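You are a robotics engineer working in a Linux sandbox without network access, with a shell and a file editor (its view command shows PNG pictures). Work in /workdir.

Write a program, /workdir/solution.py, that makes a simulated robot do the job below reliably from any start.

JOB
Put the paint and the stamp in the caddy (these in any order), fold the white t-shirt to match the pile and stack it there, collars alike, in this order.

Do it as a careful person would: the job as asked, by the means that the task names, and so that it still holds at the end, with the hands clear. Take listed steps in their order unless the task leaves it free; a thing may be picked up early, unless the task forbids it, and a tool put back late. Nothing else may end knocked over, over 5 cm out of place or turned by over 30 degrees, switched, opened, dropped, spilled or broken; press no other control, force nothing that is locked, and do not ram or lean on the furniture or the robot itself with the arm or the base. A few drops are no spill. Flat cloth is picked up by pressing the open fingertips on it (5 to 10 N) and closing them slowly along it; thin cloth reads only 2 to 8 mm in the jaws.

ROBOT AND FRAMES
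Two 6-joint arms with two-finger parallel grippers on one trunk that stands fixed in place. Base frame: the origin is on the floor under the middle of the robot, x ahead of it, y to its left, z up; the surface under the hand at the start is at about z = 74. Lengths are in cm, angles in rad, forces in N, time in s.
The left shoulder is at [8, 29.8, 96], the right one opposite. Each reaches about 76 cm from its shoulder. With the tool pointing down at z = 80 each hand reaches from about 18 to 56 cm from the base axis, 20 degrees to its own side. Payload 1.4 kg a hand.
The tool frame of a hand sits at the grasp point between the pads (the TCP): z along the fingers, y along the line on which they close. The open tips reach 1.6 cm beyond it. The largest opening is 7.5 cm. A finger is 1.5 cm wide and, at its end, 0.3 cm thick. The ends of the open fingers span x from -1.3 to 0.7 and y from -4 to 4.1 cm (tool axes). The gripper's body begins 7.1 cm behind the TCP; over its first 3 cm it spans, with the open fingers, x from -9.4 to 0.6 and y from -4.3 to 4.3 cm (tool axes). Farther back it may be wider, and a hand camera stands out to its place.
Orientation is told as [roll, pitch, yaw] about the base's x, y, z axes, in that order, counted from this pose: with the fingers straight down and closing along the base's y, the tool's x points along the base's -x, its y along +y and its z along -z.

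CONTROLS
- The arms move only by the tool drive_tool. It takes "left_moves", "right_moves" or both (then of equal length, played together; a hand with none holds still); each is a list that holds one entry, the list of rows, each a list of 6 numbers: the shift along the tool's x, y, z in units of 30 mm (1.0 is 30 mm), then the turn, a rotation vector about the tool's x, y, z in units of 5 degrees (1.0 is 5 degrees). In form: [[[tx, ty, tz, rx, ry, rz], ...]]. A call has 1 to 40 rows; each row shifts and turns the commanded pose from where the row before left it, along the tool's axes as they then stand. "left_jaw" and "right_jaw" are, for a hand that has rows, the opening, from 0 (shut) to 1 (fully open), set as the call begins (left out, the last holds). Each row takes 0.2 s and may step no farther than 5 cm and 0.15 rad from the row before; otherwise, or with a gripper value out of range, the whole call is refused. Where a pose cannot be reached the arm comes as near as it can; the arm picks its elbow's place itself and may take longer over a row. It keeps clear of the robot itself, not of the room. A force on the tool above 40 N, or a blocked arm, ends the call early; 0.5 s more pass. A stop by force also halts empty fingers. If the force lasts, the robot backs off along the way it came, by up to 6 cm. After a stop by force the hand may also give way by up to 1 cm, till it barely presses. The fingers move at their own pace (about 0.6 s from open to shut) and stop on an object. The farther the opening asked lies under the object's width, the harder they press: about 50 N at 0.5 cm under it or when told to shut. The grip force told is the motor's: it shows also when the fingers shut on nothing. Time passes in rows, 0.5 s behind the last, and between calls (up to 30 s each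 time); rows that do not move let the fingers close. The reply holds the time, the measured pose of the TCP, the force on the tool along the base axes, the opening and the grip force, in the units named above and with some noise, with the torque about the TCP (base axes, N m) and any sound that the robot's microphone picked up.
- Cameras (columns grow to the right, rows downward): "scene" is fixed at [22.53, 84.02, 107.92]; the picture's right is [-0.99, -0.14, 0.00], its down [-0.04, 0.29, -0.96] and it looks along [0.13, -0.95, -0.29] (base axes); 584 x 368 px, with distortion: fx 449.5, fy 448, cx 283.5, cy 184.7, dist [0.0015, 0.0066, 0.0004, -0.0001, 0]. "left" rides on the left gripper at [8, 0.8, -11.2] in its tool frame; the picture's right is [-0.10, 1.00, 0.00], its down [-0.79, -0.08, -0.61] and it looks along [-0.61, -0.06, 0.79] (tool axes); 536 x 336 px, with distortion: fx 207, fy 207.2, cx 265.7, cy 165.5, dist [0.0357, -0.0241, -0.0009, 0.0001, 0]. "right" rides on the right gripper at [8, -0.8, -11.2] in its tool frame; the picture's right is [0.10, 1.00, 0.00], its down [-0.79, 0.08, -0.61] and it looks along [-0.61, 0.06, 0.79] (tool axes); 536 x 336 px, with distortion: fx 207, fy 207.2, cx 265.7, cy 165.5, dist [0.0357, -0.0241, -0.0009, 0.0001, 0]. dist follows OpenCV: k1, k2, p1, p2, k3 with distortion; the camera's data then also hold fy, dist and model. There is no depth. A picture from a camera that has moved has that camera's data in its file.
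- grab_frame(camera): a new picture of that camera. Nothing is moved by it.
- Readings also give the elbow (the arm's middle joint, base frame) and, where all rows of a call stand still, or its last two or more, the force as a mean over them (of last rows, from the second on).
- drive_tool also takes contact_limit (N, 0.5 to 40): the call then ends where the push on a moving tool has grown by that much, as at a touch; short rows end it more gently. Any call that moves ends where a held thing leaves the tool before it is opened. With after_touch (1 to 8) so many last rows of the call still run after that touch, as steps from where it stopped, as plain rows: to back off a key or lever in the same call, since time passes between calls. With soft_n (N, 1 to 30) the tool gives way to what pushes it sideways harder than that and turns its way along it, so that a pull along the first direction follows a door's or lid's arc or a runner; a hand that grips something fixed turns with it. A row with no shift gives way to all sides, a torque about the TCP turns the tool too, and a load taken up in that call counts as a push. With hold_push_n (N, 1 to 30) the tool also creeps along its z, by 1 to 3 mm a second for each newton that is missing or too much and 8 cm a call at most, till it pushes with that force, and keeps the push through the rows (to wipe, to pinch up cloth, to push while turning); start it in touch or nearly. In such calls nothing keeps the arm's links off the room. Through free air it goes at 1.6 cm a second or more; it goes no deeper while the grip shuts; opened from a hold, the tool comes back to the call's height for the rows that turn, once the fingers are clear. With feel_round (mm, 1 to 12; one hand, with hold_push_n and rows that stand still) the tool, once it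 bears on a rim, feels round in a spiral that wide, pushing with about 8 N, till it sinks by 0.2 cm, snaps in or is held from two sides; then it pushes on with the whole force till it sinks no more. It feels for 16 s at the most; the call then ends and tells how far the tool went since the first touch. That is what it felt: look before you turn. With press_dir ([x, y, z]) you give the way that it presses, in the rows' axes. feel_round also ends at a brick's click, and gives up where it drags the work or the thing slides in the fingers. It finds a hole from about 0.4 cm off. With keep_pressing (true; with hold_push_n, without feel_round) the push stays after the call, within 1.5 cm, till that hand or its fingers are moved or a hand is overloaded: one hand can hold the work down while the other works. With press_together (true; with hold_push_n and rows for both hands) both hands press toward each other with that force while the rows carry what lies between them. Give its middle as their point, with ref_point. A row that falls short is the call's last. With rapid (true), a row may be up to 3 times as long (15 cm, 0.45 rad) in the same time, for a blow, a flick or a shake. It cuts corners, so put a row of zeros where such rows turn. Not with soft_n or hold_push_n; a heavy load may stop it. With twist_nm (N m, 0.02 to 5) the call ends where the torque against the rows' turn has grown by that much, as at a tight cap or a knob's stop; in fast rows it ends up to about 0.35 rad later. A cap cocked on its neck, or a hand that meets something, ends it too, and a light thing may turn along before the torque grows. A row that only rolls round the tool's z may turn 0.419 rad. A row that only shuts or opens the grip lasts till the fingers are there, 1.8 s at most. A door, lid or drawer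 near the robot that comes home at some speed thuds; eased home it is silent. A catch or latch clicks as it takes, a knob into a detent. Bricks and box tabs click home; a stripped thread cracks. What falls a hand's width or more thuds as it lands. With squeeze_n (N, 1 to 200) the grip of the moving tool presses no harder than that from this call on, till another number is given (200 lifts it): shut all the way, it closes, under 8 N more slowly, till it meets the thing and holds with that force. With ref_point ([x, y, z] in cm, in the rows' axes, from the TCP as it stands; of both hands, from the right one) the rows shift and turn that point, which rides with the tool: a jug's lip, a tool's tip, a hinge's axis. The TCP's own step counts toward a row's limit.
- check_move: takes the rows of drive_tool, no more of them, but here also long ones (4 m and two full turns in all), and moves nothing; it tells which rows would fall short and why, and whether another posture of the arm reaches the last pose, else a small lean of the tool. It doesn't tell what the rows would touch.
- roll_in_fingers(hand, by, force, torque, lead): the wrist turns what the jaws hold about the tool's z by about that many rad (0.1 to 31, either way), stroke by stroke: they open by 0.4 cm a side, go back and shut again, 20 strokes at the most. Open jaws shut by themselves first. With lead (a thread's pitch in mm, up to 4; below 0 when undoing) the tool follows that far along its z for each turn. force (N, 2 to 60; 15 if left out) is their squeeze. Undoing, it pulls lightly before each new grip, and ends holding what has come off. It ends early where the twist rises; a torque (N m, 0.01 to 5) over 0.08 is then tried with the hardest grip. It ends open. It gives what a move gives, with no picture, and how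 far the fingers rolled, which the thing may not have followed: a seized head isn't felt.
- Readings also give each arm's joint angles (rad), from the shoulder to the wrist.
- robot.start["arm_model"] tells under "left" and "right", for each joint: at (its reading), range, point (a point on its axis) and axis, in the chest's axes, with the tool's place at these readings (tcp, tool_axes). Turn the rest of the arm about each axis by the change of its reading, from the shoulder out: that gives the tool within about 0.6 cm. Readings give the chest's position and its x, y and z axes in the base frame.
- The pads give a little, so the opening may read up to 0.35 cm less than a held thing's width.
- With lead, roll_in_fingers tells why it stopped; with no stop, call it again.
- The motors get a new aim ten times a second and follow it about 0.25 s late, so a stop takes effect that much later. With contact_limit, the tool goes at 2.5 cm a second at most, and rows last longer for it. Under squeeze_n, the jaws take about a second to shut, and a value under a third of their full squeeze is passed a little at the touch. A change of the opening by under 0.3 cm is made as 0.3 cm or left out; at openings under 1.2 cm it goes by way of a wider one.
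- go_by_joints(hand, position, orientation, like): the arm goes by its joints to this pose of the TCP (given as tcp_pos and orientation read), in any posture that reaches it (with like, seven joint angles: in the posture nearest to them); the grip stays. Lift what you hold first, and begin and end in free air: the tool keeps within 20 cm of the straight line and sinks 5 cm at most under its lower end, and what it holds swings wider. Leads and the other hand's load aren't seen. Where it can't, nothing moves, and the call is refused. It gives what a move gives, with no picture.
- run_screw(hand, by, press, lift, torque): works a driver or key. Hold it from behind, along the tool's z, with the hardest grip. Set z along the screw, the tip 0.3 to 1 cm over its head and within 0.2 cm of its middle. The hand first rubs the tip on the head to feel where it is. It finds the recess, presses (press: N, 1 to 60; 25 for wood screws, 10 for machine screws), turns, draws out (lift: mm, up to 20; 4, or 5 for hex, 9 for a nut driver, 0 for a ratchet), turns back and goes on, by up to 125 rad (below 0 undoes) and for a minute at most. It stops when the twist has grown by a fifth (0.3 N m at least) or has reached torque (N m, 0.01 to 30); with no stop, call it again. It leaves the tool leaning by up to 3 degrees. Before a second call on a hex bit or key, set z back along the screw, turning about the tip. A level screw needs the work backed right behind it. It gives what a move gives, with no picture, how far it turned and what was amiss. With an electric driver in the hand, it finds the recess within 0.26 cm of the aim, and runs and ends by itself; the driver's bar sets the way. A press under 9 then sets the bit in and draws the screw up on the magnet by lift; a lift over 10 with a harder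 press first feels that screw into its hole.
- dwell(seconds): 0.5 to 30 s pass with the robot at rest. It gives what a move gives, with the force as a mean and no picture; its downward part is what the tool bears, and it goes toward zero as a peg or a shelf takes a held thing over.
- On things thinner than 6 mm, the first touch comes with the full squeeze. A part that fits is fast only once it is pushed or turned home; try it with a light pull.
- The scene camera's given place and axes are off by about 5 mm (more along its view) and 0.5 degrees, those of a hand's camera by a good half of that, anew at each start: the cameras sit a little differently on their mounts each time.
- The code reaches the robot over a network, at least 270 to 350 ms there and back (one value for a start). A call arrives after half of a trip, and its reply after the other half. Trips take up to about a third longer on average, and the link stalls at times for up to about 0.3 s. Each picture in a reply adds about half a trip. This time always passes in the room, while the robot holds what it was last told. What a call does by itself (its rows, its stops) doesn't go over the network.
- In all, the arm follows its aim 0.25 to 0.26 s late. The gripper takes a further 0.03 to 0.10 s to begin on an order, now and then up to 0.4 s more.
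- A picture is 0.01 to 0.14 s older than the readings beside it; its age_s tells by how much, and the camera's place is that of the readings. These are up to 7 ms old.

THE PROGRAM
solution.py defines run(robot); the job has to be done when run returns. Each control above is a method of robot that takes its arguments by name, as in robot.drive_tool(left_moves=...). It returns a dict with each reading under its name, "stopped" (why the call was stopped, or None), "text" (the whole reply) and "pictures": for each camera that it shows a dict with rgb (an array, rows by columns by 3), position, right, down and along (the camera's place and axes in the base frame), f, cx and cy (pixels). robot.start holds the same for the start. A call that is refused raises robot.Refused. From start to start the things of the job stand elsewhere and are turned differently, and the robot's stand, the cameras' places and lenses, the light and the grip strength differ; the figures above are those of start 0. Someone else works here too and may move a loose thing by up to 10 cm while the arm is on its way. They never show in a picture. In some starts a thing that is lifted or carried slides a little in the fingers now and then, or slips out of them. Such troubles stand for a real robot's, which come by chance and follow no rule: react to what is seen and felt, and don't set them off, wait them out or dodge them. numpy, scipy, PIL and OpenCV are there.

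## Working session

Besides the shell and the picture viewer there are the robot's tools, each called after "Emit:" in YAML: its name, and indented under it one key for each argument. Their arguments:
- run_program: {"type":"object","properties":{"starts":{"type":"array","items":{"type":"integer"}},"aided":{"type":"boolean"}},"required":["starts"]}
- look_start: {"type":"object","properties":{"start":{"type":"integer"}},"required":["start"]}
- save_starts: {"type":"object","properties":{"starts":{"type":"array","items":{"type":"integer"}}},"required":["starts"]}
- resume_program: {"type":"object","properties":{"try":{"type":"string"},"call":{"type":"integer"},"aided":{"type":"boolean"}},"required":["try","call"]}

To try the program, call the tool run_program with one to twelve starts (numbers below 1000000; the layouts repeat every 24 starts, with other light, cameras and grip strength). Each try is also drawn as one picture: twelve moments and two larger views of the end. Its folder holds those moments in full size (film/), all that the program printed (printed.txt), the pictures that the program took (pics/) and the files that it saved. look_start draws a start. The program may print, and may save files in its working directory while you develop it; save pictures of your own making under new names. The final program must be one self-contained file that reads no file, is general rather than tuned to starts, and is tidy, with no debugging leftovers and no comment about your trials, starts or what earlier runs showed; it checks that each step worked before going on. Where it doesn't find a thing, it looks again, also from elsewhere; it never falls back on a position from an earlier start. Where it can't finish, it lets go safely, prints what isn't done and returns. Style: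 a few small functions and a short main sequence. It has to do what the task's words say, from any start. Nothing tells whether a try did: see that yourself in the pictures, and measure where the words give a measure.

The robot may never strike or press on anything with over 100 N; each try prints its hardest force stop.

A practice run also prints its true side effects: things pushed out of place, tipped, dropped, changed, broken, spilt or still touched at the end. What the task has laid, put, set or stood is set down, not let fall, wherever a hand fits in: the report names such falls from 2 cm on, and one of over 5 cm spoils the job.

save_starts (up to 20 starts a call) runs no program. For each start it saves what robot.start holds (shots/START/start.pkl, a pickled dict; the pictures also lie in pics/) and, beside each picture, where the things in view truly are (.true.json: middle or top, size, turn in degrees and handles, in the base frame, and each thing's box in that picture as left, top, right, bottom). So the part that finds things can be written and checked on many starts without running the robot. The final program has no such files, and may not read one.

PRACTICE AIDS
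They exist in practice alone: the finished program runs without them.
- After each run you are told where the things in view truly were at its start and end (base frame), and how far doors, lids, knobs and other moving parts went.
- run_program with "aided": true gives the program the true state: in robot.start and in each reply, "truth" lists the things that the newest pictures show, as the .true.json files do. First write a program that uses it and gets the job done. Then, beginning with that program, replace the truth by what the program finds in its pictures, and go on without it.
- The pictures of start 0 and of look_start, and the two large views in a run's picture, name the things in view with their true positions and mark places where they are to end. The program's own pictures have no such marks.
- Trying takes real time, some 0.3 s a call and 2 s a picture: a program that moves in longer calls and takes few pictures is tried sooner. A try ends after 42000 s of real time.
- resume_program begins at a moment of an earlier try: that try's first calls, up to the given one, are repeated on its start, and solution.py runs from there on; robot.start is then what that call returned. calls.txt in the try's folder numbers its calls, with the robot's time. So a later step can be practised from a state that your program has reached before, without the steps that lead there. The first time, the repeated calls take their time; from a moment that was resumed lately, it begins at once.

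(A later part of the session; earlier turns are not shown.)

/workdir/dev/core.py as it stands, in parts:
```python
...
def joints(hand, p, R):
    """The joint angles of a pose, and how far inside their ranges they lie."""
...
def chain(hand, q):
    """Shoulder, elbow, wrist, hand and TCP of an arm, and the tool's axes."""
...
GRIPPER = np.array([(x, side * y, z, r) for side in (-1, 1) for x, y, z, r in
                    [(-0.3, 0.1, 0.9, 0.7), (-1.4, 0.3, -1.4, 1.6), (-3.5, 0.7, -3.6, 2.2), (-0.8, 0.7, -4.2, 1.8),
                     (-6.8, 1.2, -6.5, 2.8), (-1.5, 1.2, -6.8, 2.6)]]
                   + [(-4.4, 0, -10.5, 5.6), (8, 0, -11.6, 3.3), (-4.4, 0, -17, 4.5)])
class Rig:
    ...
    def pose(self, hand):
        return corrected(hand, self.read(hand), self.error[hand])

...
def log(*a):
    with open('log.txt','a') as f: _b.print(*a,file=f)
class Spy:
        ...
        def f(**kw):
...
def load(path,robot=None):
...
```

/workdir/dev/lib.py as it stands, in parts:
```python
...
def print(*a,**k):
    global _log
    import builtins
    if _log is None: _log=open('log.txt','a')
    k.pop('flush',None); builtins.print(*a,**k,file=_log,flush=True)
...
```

Emit:
run_program:
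  starts: [16,40,64,88,112,136,160,184]
  aided: true

```text
start 16: the program crashed; ended at 45 s after 20 calls; force stops 1, the hardest at 61 N; side effects: none; picture: runs/011_start16/film.png
truly, at the start (base frame, cm): paint middle [31.9, 19.3, 78.7], turned -107.0 degrees; caddy top [38.0, 33.5, 74.4], turned -90.0 degrees; stamp middle [30.8, 11.3, 77.1], turned -14.0 degrees; white t-shirt middle [39.5, -12.1, 76.2], its own corners (two of the hem, then the upper outer ends) [[34.9, -15.2, 74.3], [39.8, -11.4, 74.2], [43.7, -17.7, 74.1], [33.4, -1.4, 74.1]], the middle of its top edge [43.5, -7.9, 74.2], 22% lying open; caddy middle [38.0, 33.5, 75.7], turned -90.0 degrees
truly, at the end (base frame, cm): paint middle [31.9, 19.3, 78.7], turned -107.0 degrees; caddy top [38.0, 33.5, 74.4], turned -90.0 degrees; stamp middle [30.8, 11.3, 77.1], turned -14.0 degrees; white t-shirt middle [39.5, -12.1, 76.2], its own corners (two of the hem, then the upper outer ends) [[34.9, -15.2, 74.3], [39.8, -11.4, 74.2], [43.7, -17.7, 74.1], [33.4, -1.4, 74.1]], the middle of its top edge [43.5, -7.9, 74.2], 22% lying open; folded yellow t-shirt middle [43.8, -44.5, 75.0], turned -80.0 degrees; folded yellow t-shirt middle [42.8, -45.7, 77.1], turned -77.0 degrees; caddy middle [38.0, 33.5, 75.7], turned -90.0 degrees
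Traceback (most recent call last):
  File "solution.py", line 954, in run
    rec.append((rig.aim[h],rig.read(h),rig.now[h+'_joint angles'],rig.now[h+'_mean force'],rig.now[h+'_ft_torque']))
                                                                  ~~~~~~~^^^^^^^^^^^^^^^^^
KeyError: 'right_mean force'

start 40: the program crashed; ended at 70 s after 29 calls; force stops 1, the hardest at 40 N; side effects: none; picture: runs/011_start40/film.png
truly, at the start (base frame, cm): paint middle [31.9, 19.3, 78.7], turned -107.0 degrees; caddy top [38.0, 33.5, 74.4], turned -90.0 degrees; stamp middle [30.8, 11.3, 77.1], turned -14.0 degrees; white t-shirt middle [39.5, -12.1, 76.2], its own corners (two of the hem, then the upper outer ends) [[34.9, -15.1, 74.3], [39.8, -11.4, 74.2], [43.7, -17.7, 74.1], [33.4, -1.4, 74.1]], the middle of its top edge [43.5, -7.9, 74.2], 22% lying open; caddy middle [38.0, 33.5, 75.7], turned -90.0 degrees
truly, at the end (base frame, cm): paint middle [31.9, 19.3, 78.7], turned -107.0 degrees; caddy top [38.0, 33.5, 74.4], turned -90.0 degrees; stamp middle [30.8, 11.3, 77.1], turned -14.0 degrees; white t-shirt middle [39.5, -12.1, 76.2], its own corners (two of the hem, then the upper outer ends) [[34.9, -15.1, 74.3], [39.8, -11.4, 74.2], [43.7, -17.7, 74.1], [33.4, -1.4, 74.1]], the middle of its top edge [43.5, -7.9, 74.2], 22% lying open; folded yellow t-shirt middle [43.9, -44.5, 75.0], turned -80.0 degrees; folded yellow t-shirt middle [42.8, -45.7, 77.1], turned -77.0 degrees; caddy middle [38.0, 33.5, 75.7], turned -90.0 degrees
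Traceback (most recent call last):
  File "solution.py", line 954, in run
    rec.append((rig.aim[h],rig.read(h),rig.now[h+'_joint angles'],rig.now[h+'_mean force'],rig.now[h+'_ft_torque']))
                                                                  ~~~~~~~^^^^^^^^^^^^^^^^^
KeyError: 'right_mean force'

start 64: the program ran to its end; ended at 201 s after 701 calls; force stops 0; side effects: none; picture: runs/011_start64/film.png
truly, at the start (base frame, cm): paint middle [31.9, 19.3, 78.7], turned -107.0 degrees; caddy top [38.0, 33.5, 74.4], turned -90.0 degrees; stamp middle [30.8, 11.3, 77.1], turned -14.0 degrees; white t-shirt middle [39.5, -12.1, 76.2], its own corners (two of the hem, then the upper outer ends) [[34.9, -15.2, 74.3], [39.8, -11.4, 74.2], [43.7, -17.7, 74.1], [33.4, -1.4, 74.1]], the middle of its top edge [43.5, -7.9, 74.2], 22% lying open; caddy middle [38.0, 33.5, 75.7], turned -90.0 degrees
truly, at the end (base frame, cm): paint middle [31.9, 19.3, 78.7], turned -107.0 degrees; caddy top [38.0, 33.5, 74.4], turned -90.0 degrees; stamp middle [30.8, 11.3, 77.1], turned -14.0 degrees; white t-shirt middle [39.5, -12.1, 76.2], its own corners (two of the hem, then the upper outer ends) [[34.9, -15.2, 74.3], [39.8, -11.4, 74.2], [43.7, -17.7, 74.1], [33.4, -1.4, 74.1]], the middle of its top edge [43.5, -7.9, 74.2], 22% lying open; caddy middle [38.0, 33.5, 75.7], turned -90.0 degrees; folded yellow t-shirt middle [42.8, -45.7, 77.1], turned -77.0 degrees; folded yellow t-shirt middle [43.8, -44.5, 75.0], turned -80.0 degrees

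start 88: the program ran to its end; ended at 245 s after 701 calls; force stops 0; side effects: none; picture: runs/011_start88/film.png
truly, at the start (base frame, cm): paint middle [31.9, 19.3, 78.7], turned -107.0 degrees; caddy top [38.0, 33.5, 74.4], turned -90.0 degrees; stamp middle [30.8, 11.3, 77.1], turned -14.0 degrees; white t-shirt middle [39.5, -12.1, 76.2], its own corners (two of the hem, then the upper outer ends) [[34.9, -15.2, 74.3], [39.8, -11.4, 74.2], [43.7, -17.7, 74.1], [33.4, -1.4, 74.1]], the middle of its top edge [43.5, -7.9, 74.2], 22% lying open; caddy middle [38.0, 33.5, 75.7], turned -90.0 degrees
truly, at the end (base frame, cm): paint middle [31.9, 19.3, 78.7], turned -107.0 degrees; caddy top [38.0, 33.5, 74.4], turned -90.0 degrees; stamp middle [30.8, 11.3, 77.1], turned -14.0 degrees; white t-shirt middle [39.5, -12.1, 76.2], its own corners (two of the hem, then the upper outer ends) [[34.9, -15.2, 74.3], [39.8, -11.4, 74.2], [43.7, -17.7, 74.1], [33.4, -1.4, 74.1]], the middle of its top edge [43.5, -7.9, 74.2], 22% lying open; caddy middle [38.0, 33.5, 75.7], turned -90.0 degrees; folded yellow t-shirt middle [42.8, -45.7, 77.1], turned -77.0 degrees; folded yellow t-shirt middle [43.8, -44.5, 75.0], turned -80.0 degrees

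start 112: the program ran to its end; ended at 238 s after 701 calls; force stops 0; side effects: none; picture: runs/011_start112/film.png
truly, at the start (base frame, cm): paint middle [31.9, 19.3, 78.7], turned -107.0 degrees; caddy top [38.0, 33.5, 74.4], turned -90.0 degrees; stamp middle [30.8, 11.3, 77.1], turned -14.0 degrees; white t-shirt middle [39.5, -12.1, 76.2], its own corners (two of the hem, then the upper outer ends) [[34.9, -15.1, 74.3], [39.8, -11.4, 74.2], [43.7, -17.7, 74.1], [33.4, -1.4, 74.1]], the middle of its top edge [43.5, -7.9, 74.2], 22% lying open; caddy middle [38.0, 33.5, 75.7], turned -90.0 degrees
truly, at the end (base frame, cm): paint middle [31.9, 19.3, 78.7], turned -107.0 degrees; caddy top [38.0, 33.5, 74.4], turned -90.0 degrees; stamp middle [30.8, 11.3, 77.1], turned -14.0 degrees; white t-shirt middle [39.5, -12.1, 76.2], its own corners (two of the hem, then the upper outer ends) [[34.9, -15.1, 74.3], [39.8, -11.4, 74.2], [43.7, -17.7, 74.1], [33.4, -1.4, 74.1]], the middle of its top edge [43.5, -7.9, 74.2], 22% lying open; caddy middle [38.0, 33.5, 75.7], turned -90.0 degrees; folded yellow t-shirt middle [42.8, -45.7, 77.1], turned -77.0 degrees; folded yellow t-shirt middle [43.9, -44.5, 75.0], turned -80.0 degrees

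start 136: the program ran to its end; ended at 228 s after 701 calls; force stops 0; side effects: none; picture: runs/011_start136/film.png
truly, at the start (base frame, cm): paint middle [31.9, 19.3, 78.7], turned -107.0 degrees; caddy top [38.0, 33.5, 74.4], turned -90.0 degrees; stamp middle [30.8, 11.3, 77.1], turned -14.0 degrees; white t-shirt middle [39.5, -12.1, 76.2], its own corners (two of the hem, then the upper outer ends) [[34.9, -15.2, 74.3], [39.8, -11.4, 74.2], [43.7, -17.7, 74.1], [33.4, -1.4, 74.1]], the middle of its top edge [43.5, -7.9, 74.2], 22% lying open; caddy middle [38.0, 33.5, 75.7], turned -90.0 degrees
truly, at the end (base frame, cm): paint middle [31.9, 19.3, 78.7], turned -107.0 degrees; caddy top [38.0, 33.5, 74.4], turned -90.0 degrees; stamp middle [30.8, 11.3, 77.1], turned -14.0 degrees; white t-shirt middle [39.5, -12.1, 76.2], its own corners (two of the hem, then the upper outer ends) [[34.9, -15.2, 74.3], [39.8, -11.4, 74.2], [43.7, -17.7, 74.1], [33.4, -1.4, 74.1]], the middle of its top edge [43.5, -7.9, 74.2], 22% lying open; caddy middle [38.0, 33.5, 75.7], turned -90.0 degrees; folded yellow t-shirt middle [42.8, -45.7, 77.1], turned -77.0 degrees; folded yellow t-shirt middle [43.8, -44.5, 75.0], turned -80.0 degrees

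start 160: the program ran to its end; ended at 284 s after 701 calls; force stops 0; side effects: none; picture: runs/011_start160/film.png
truly, at the start (base frame, cm): paint middle [31.9, 19.3, 78.7], turned -107.0 degrees; caddy top [38.0, 33.5, 74.4], turned -90.0 degrees; stamp middle [30.8, 11.3, 77.1], turned -14.0 degrees; white t-shirt middle [39.5, -12.1, 76.2], its own corners (two of the hem, then the upper outer ends) [[34.9, -15.2, 74.3], [39.8, -11.4, 74.2], [43.7, -17.7, 74.1], [33.4, -1.4, 74.1]], the middle of its top edge [43.5, -7.9, 74.2], 22% lying open; caddy middle [38.0, 33.5, 75.7], turned -90.0 degrees
truly, at the end (base frame, cm): paint middle [31.9, 19.3, 78.7], turned -107.0 degrees; caddy top [38.0, 33.5, 74.4], turned -90.0 degrees; stamp middle [30.8, 11.3, 77.1], turned -14.0 degrees; white t-shirt middle [39.5, -12.1, 76.2], its own corners (two of the hem, then the upper outer ends) [[34.9, -15.2, 74.3], [39.8, -11.4, 74.2], [43.7, -17.7, 74.1], [33.4, -1.4, 74.1]], the middle of its top edge [43.5, -7.9, 74.2], 22% lying open; caddy middle [38.0, 33.5, 75.7], turned -90.0 degrees; folded yellow t-shirt middle [42.8, -45.7, 77.1], turned -77.0 degrees; folded yellow t-shirt middle [43.8, -44.5, 75.0], turned -80.0 degrees

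start 184: the program ran to its end; ended at 221 s after 701 calls; force stops 0; side effects: none; picture: runs/011_start184/film.png
truly, at the start (base frame, cm): paint middle [31.9, 19.3, 78.7], turned -107.0 degrees; caddy top [38.0, 33.5, 74.4], turned -90.0 degrees; stamp middle [30.8, 11.3, 77.1], turned -14.0 degrees; white t-shirt middle [39.5, -12.1, 76.2], its own corners (two of the hem, then the upper outer ends) [[34.9, -15.1, 74.3], [39.8, -11.4, 74.2], [43.7, -17.7, 74.1], [33.4, -1.4, 74.1]], the middle of its top edge [43.5, -7.9, 74.2], 22% lying open; caddy middle [38.0, 33.5, 75.7], turned -90.0 degrees
truly, at the end (base frame, cm): paint middle [31.9, 19.3, 78.7], turned -107.0 degrees; caddy top [38.0, 33.5, 74.4], turned -90.0 degrees; stamp middle [30.8, 11.3, 77.1], turned -14.0 degrees; white t-shirt middle [39.5, -12.1, 76.2], its own corners (two of the hem, then the upper outer ends) [[34.9, -15.1, 74.3], [39.8, -11.4, 74.2], [43.7, -17.7, 74.1], [33.4, -1.4, 74.1]], the middle of its top edge [43.5, -7.9, 74.2], 22% lying open; caddy middle [38.0, 33.5, 75.7], turned -90.0 degrees; folded yellow t-shirt middle [42.8, -45.7, 77.1], turned -77.0 degrees; folded yellow t-shirt middle [43.9, -44.5, 75.0], turned -80.0 degrees
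```

```bash
cd /workdir/dev; tail -4 ../runs/011_start16/calls.txt | cut -c1-300;  tail -2 ../runs/011_start40/calls.txt | cut -c1-300; cat > t7.py <<'E'
import pickle,re,collections
for s in (64,88,112,136,160,184):
    D=pickle.load(open(f'../runs/011_start{s}/probe.pkl','rb'))
    C=collections.Counter(re.sub(r'-?[\d.]+','#',t)[:200] for _,_,t in D)
    if s in(64,136):
        for k,n in C.most_common(7): print(s,n,repr(k))
E
python3 t7.py
```

```text
17 39.5 s drive_tool
18 41.3 s drive_tool
19 43.3 s drive_tool
20 44.6 s drive_tool
28 68.1 s drive_tool
29 69.7 s drive_tool
64 413 'every row is in reach'
64 102 "right hand would fall short: row # (row #: the arm would meet the robot's body; short by # cm and # rad; no clear posture reaches the last pose from here)"
64 95 "left hand would fall short: row # (row #: the arm would meet the robot's body; short by # cm and # rad; no clear posture reaches the last pose from here)"
64 32 "left hand would fall short: row # (row #: the arm would meet the robot's body; short by # cm and # rad; no clear posture reaches the last pose from here; it does with the tool turned by [#, #, #] rad "
64 28 "right hand would fall short: row # (row #: the arm would meet the robot's body; short by # cm and # rad; no clear posture reaches the last pose from here; it does with the tool turned by [#, #, #] rad"
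64 9 'right hand would fall short: row # (row #: the arm would meet the other arm; short by # cm and # rad; no clear posture reaches the last pose from here; it does with the tool turned by [#, #, #] rad ab'
64 7 'left hand would fall short: row # (row #: the arm would meet the other arm; short by # cm and # rad; no clear posture reaches the last pose from here)'
136 544 'every row is in reach'
136 110 'left hand would fall short: row # (row #: the arm would meet the other arm; short by # cm and # rad; another posture of the arm reaches the last pose)\nright hand would fall short: row # (row #: the ar'
136 20 'right hand would fall short: row # (row #: the arm would meet the other arm; short by # cm and # rad; another posture of the arm reaches the last pose)'
136 17 'left hand would fall short: row # (row #: the arm would meet the other arm; short by # cm and # rad; another posture of the arm reaches the last pose)'
136 5 "left hand would fall short: row # (row #: the arm would meet the robot's body; short by # cm and # rad; no clear posture reaches the last pose from here; it does with the tool turned by [#, #, #] rad "
136 2 "right hand would fall short: row # (row #: the arm would meet the robot's body; short by # cm and # rad; no clear posture reaches the last pose from here; it does with the tool turned by [#, #, #] rad"
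136 2 'left hand would fall short: row # (row #: joint # at its end (# is at the shoulder); short by # cm and # rad; another posture of the arm reaches the last pose)'
```

```bash
cd /workdir/dev; cat > t8.py <<'E'
from core import *
import pickle
def frames(h,pose):
    links,R=chain(h,joints(h,*pose)[0]); return pose[0],pose[1],links
AA=[];BB=[]
for s in (64,88,112,136,160,184):
    for P,o,t in pickle.load(open(f'../runs/011_start{s}/probe.pkl','rb')):
        if len(P)==2:
            if 'other arm' in t or 'every row' in t: AA.append((frames('left',P['left']),frames('right',P['right']),o,'other arm' in t))
        else:
            h=list(P)[0]
            if 'body' in t or 'every row' in t: BB.append((frames(h,P[h]),o,'body' in t))
def pack(F): return [np.array([f[i] for f in F]) for i in range(3)]
L,R_=pack([a[0] for a in AA]),pack([a[1] for a in AA]); oa=np.array([a[2] for a in AA]); ya=np.array([a[3] for a in AA])
B=pack([b[0] for b in BB]); ob=np.array([b[1] for b in BB]); yb=np.array([b[2] for b in BB])
def balls(F,o,G,ra):
    p,R,links=F
    c=G[None,:,:3]+np.sign(G[None,:,:3])*np.array([0,.5,0])*o[:,None,None]
    c=p[:,None]+np.einsum('nij,nkj->nki',R,c)
    A=np.linspace(links[:,1:3],links[:,2:4],7).transpose(1,2,0,3).reshape(len(p),-1,3)
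    return np.concatenate([c,A],1),np.r_[G[:,3],np.full(7,ra[0]),np.full(7,ra[1])]
def gaps(G,ra,box):
    (a,r),(b,_)=balls(L,oa,G,ra),balls(R_,oa,G,ra)
    da=(np.linalg.norm(a[:,:,None]-b[:,None],axis=-1)-r[:,None]-r).reshape(len(a),-1).min(1)
    c,r=balls(B,ob,G,ra); x,y,z=c.transpose(2,0,1)
    db=(np.linalg.norm(np.maximum([x-box[0],abs(y)-box[1],z-box[2],],0),axis=0)-r).min(1)
    return da,db
if __name__=='__main__':
    da,db=gaps(GRIPPER,(3.5,3.5),(16,43.5,85.7))
    for n,d,y,o in(('arm',da,ya,oa),('body',db,yb,ob)):
        for oo in(0,3.5,7.5): print(n,oo,' '.join(f'{a}:{y[m].sum()}/{m.sum()}' for a in range(-2,9) for m in [(d>=a)&(d<a+1)&(o==oo)]))
    pickle.dump((L,R_,oa,ya,B,ob,yb),open('coll.pkl','wb'))
E
python3 t8.py
```

```text
arm 0 -2:40/71 -1:34/82 0:41/96 1:12/56 2:11/64 3:7/71 4:2/65 5:2/55 6:0/54 7:0/73 8:1/2
arm 3.5 -2:39/95 -1:36/75 0:27/73 1:17/76 2:11/71 3:11/74 4:3/55 5:1/55 6:1/51 7:1/63 8:0/2
arm 7.5 -2:48/100 -1:27/80 0:27/79 1:16/68 2:10/62 3:6/65 4:7/62 5:1/59 6:2/59 7:1/51 8:0/1
body 0 -2:74/84 -1:94/136 0:30/79 1:7/36 2:6/30 3:3/36 4:1/30 5:4/40 6:8/46 7:3/34 8:1/32
body 3.5 -2:99/108 -1:100/137 0:32/86 1:7/43 2:9/41 3:6/40 4:2/33 5:4/45 6:3/27 7:0/30 8:2/19
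body 7.5 -2:108/113 -1:127/162 0:33/100 1:7/36 2:3/32 3:7/35 4:2/24 5:7/44 6:3/24 7:3/32 8:0/16
```

```bash
cd /workdir/dev; cat > t9.py <<'E'
from t8 import *
import t8
from scipy.optimize import minimize
G0=np.array([(-0.5,0.2,0.3,1.2),(-2.5,0.7,-3.5,2.4),(-6.8,1.5,-7,2.8),(-1.5,1.5,-7,2.8),(-4.4,0,-11,5),(8,0,-12,3.3),(3,0,-13,3),(-4.4,0,-17,4)],float)
pair=G0[:,1]>0
def unpack(x):
    G=G0+x[:32].reshape(8,4)*np.c_[np.ones(8),pair,np.ones(8),np.ones(8)]
    G[:,1]=np.where(pair,np.abs(G[:,1])+1e-3,0)
    return np.vstack([G,G[pair]*[1,-1,1,1]]),3.5+x[32:34],np.array([16,43.5,85.7])+x[34:37]
def loss(x):
    da,db=gaps(*unpack(x))
    f=lambda d,y: -np.log(np.where(y,0.02+0.97/(1+np.exp(d/.5)),0.98-0.97/(1+np.exp(d/.5)))).sum()
    return f(da,ya)+f(db,yb)+0.5*(x**2).sum()
r=minimize(loss,np.zeros(37),method='L-BFGS-B',options=dict(maxiter=30,eps=1e-3))
G,ra,box=unpack(r.x); print(G[:8].round(1),ra,box,r.fun)
da,db=gaps(G,ra,box)
for n,d,y in(('arm',da,ya),('body',db,yb)): print(n,' '.join(f'{a}:{y[m].sum()}/{m.sum()}' for a in range(-4,9) for m in [(d>=a)&(d<a+1)]))
bad=np.where(yb&(db>2))[0]
for i in bad[:14]: print(B[0][i],B[1][i][:,2],B[1][i][:,0],round(db[i],1))
E
time python3 t9.py
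```

```text
[[ -0.2   0.   -0.9   1.3]
 [ -2.4   0.1  -4.1   0.6]
 [ -6.2   1.2  -7.5   1.3]
 [ -0.4   0.7  -6.6   1.6]
 [ -4.9   0.  -12.    4.7]
 [  8.2   0.  -14.2   1. ]
 [  2.2   0.  -13.6   1.2]
 [ -5.    0.  -17.4   6.3]] [5.4 3.8] [16.1  45.26 87.77] 1194.8909512098724
arm -4:63/66 -3:50/59 -2:70/92 -1:81/142 0:41/148 1:28/156 2:17/200 3:7/185 4:4/162 5:1/163 6:0/146 7:1/149 8:0/118
body -4:1/2 -3:0/1 -2:511/515 -1:147/211 0:54/188 1:24/165 2:14/145 3:8/119 4:13/129 5:13/95 6:6/114 7:3/75 8:0/78
[11.7  10.76 92.84] [ 0.34 -0.56 -0.75] [ 0.12  0.82 -0.56] 3.9
[ 14.13 -20.24  91.17] [ 0.15  0.15 -0.98] [-0.88 -0.42 -0.2 ] 2.9
[  6.82 -13.03  95.52] [ 0.47  0.75 -0.46] [ 0.43 -0.65 -0.63] 5.8
[16.55 40.62 92.16] [ 0.22  0.41 -0.88] [-0.76 -0.49 -0.42] 3.8
[ 17.39 -24.37  93.38] [ 0.1   0.06 -0.99] [-0.84 -0.53 -0.11] 5.2
[ 10.4  -46.29  91.61] [ 0.47 -0.43 -0.77] [ 0.38  0.89 -0.26] 2.3
[13.32 36.28 92.72] [ 0.29  0.78 -0.55] [-0.73  0.55  0.39] 2.8
[ 20.42 -26.02  92.11] [ 0.2   0.03 -0.98] [-0.98  0.02 -0.2 ] 5.4
[23.75 34.08 90.77] [ 0.58  0.49 -0.65] [-0.81  0.3  -0.5 ] 5.8
[ 23.8  -34.28  85.14] [ 0.4  -0.19 -0.9 ] [-0.91 -0.16 -0.37] 4.4
[ 14.65 -19.87  94.96] [ 0.62  0.58 -0.53] [-0.08 -0.62 -0.78] 5.9
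[ 8.96 22.41 92.43] [ 0.12 -0.09 -0.99] [0.67 0.74 0.02] 4.0
[25.79 32.23 95.32] [ 0.67  0.27 -0.7 ] [-0.55 -0.45 -0.7 ] 10.2
[ 6.73 40.08 91.96] [-0.16  0.54 -0.83] [ 0.98 -0.04 -0.21] 2.7
real	1m3.320s
user	0m59.243s
sys	0m7.142s
```

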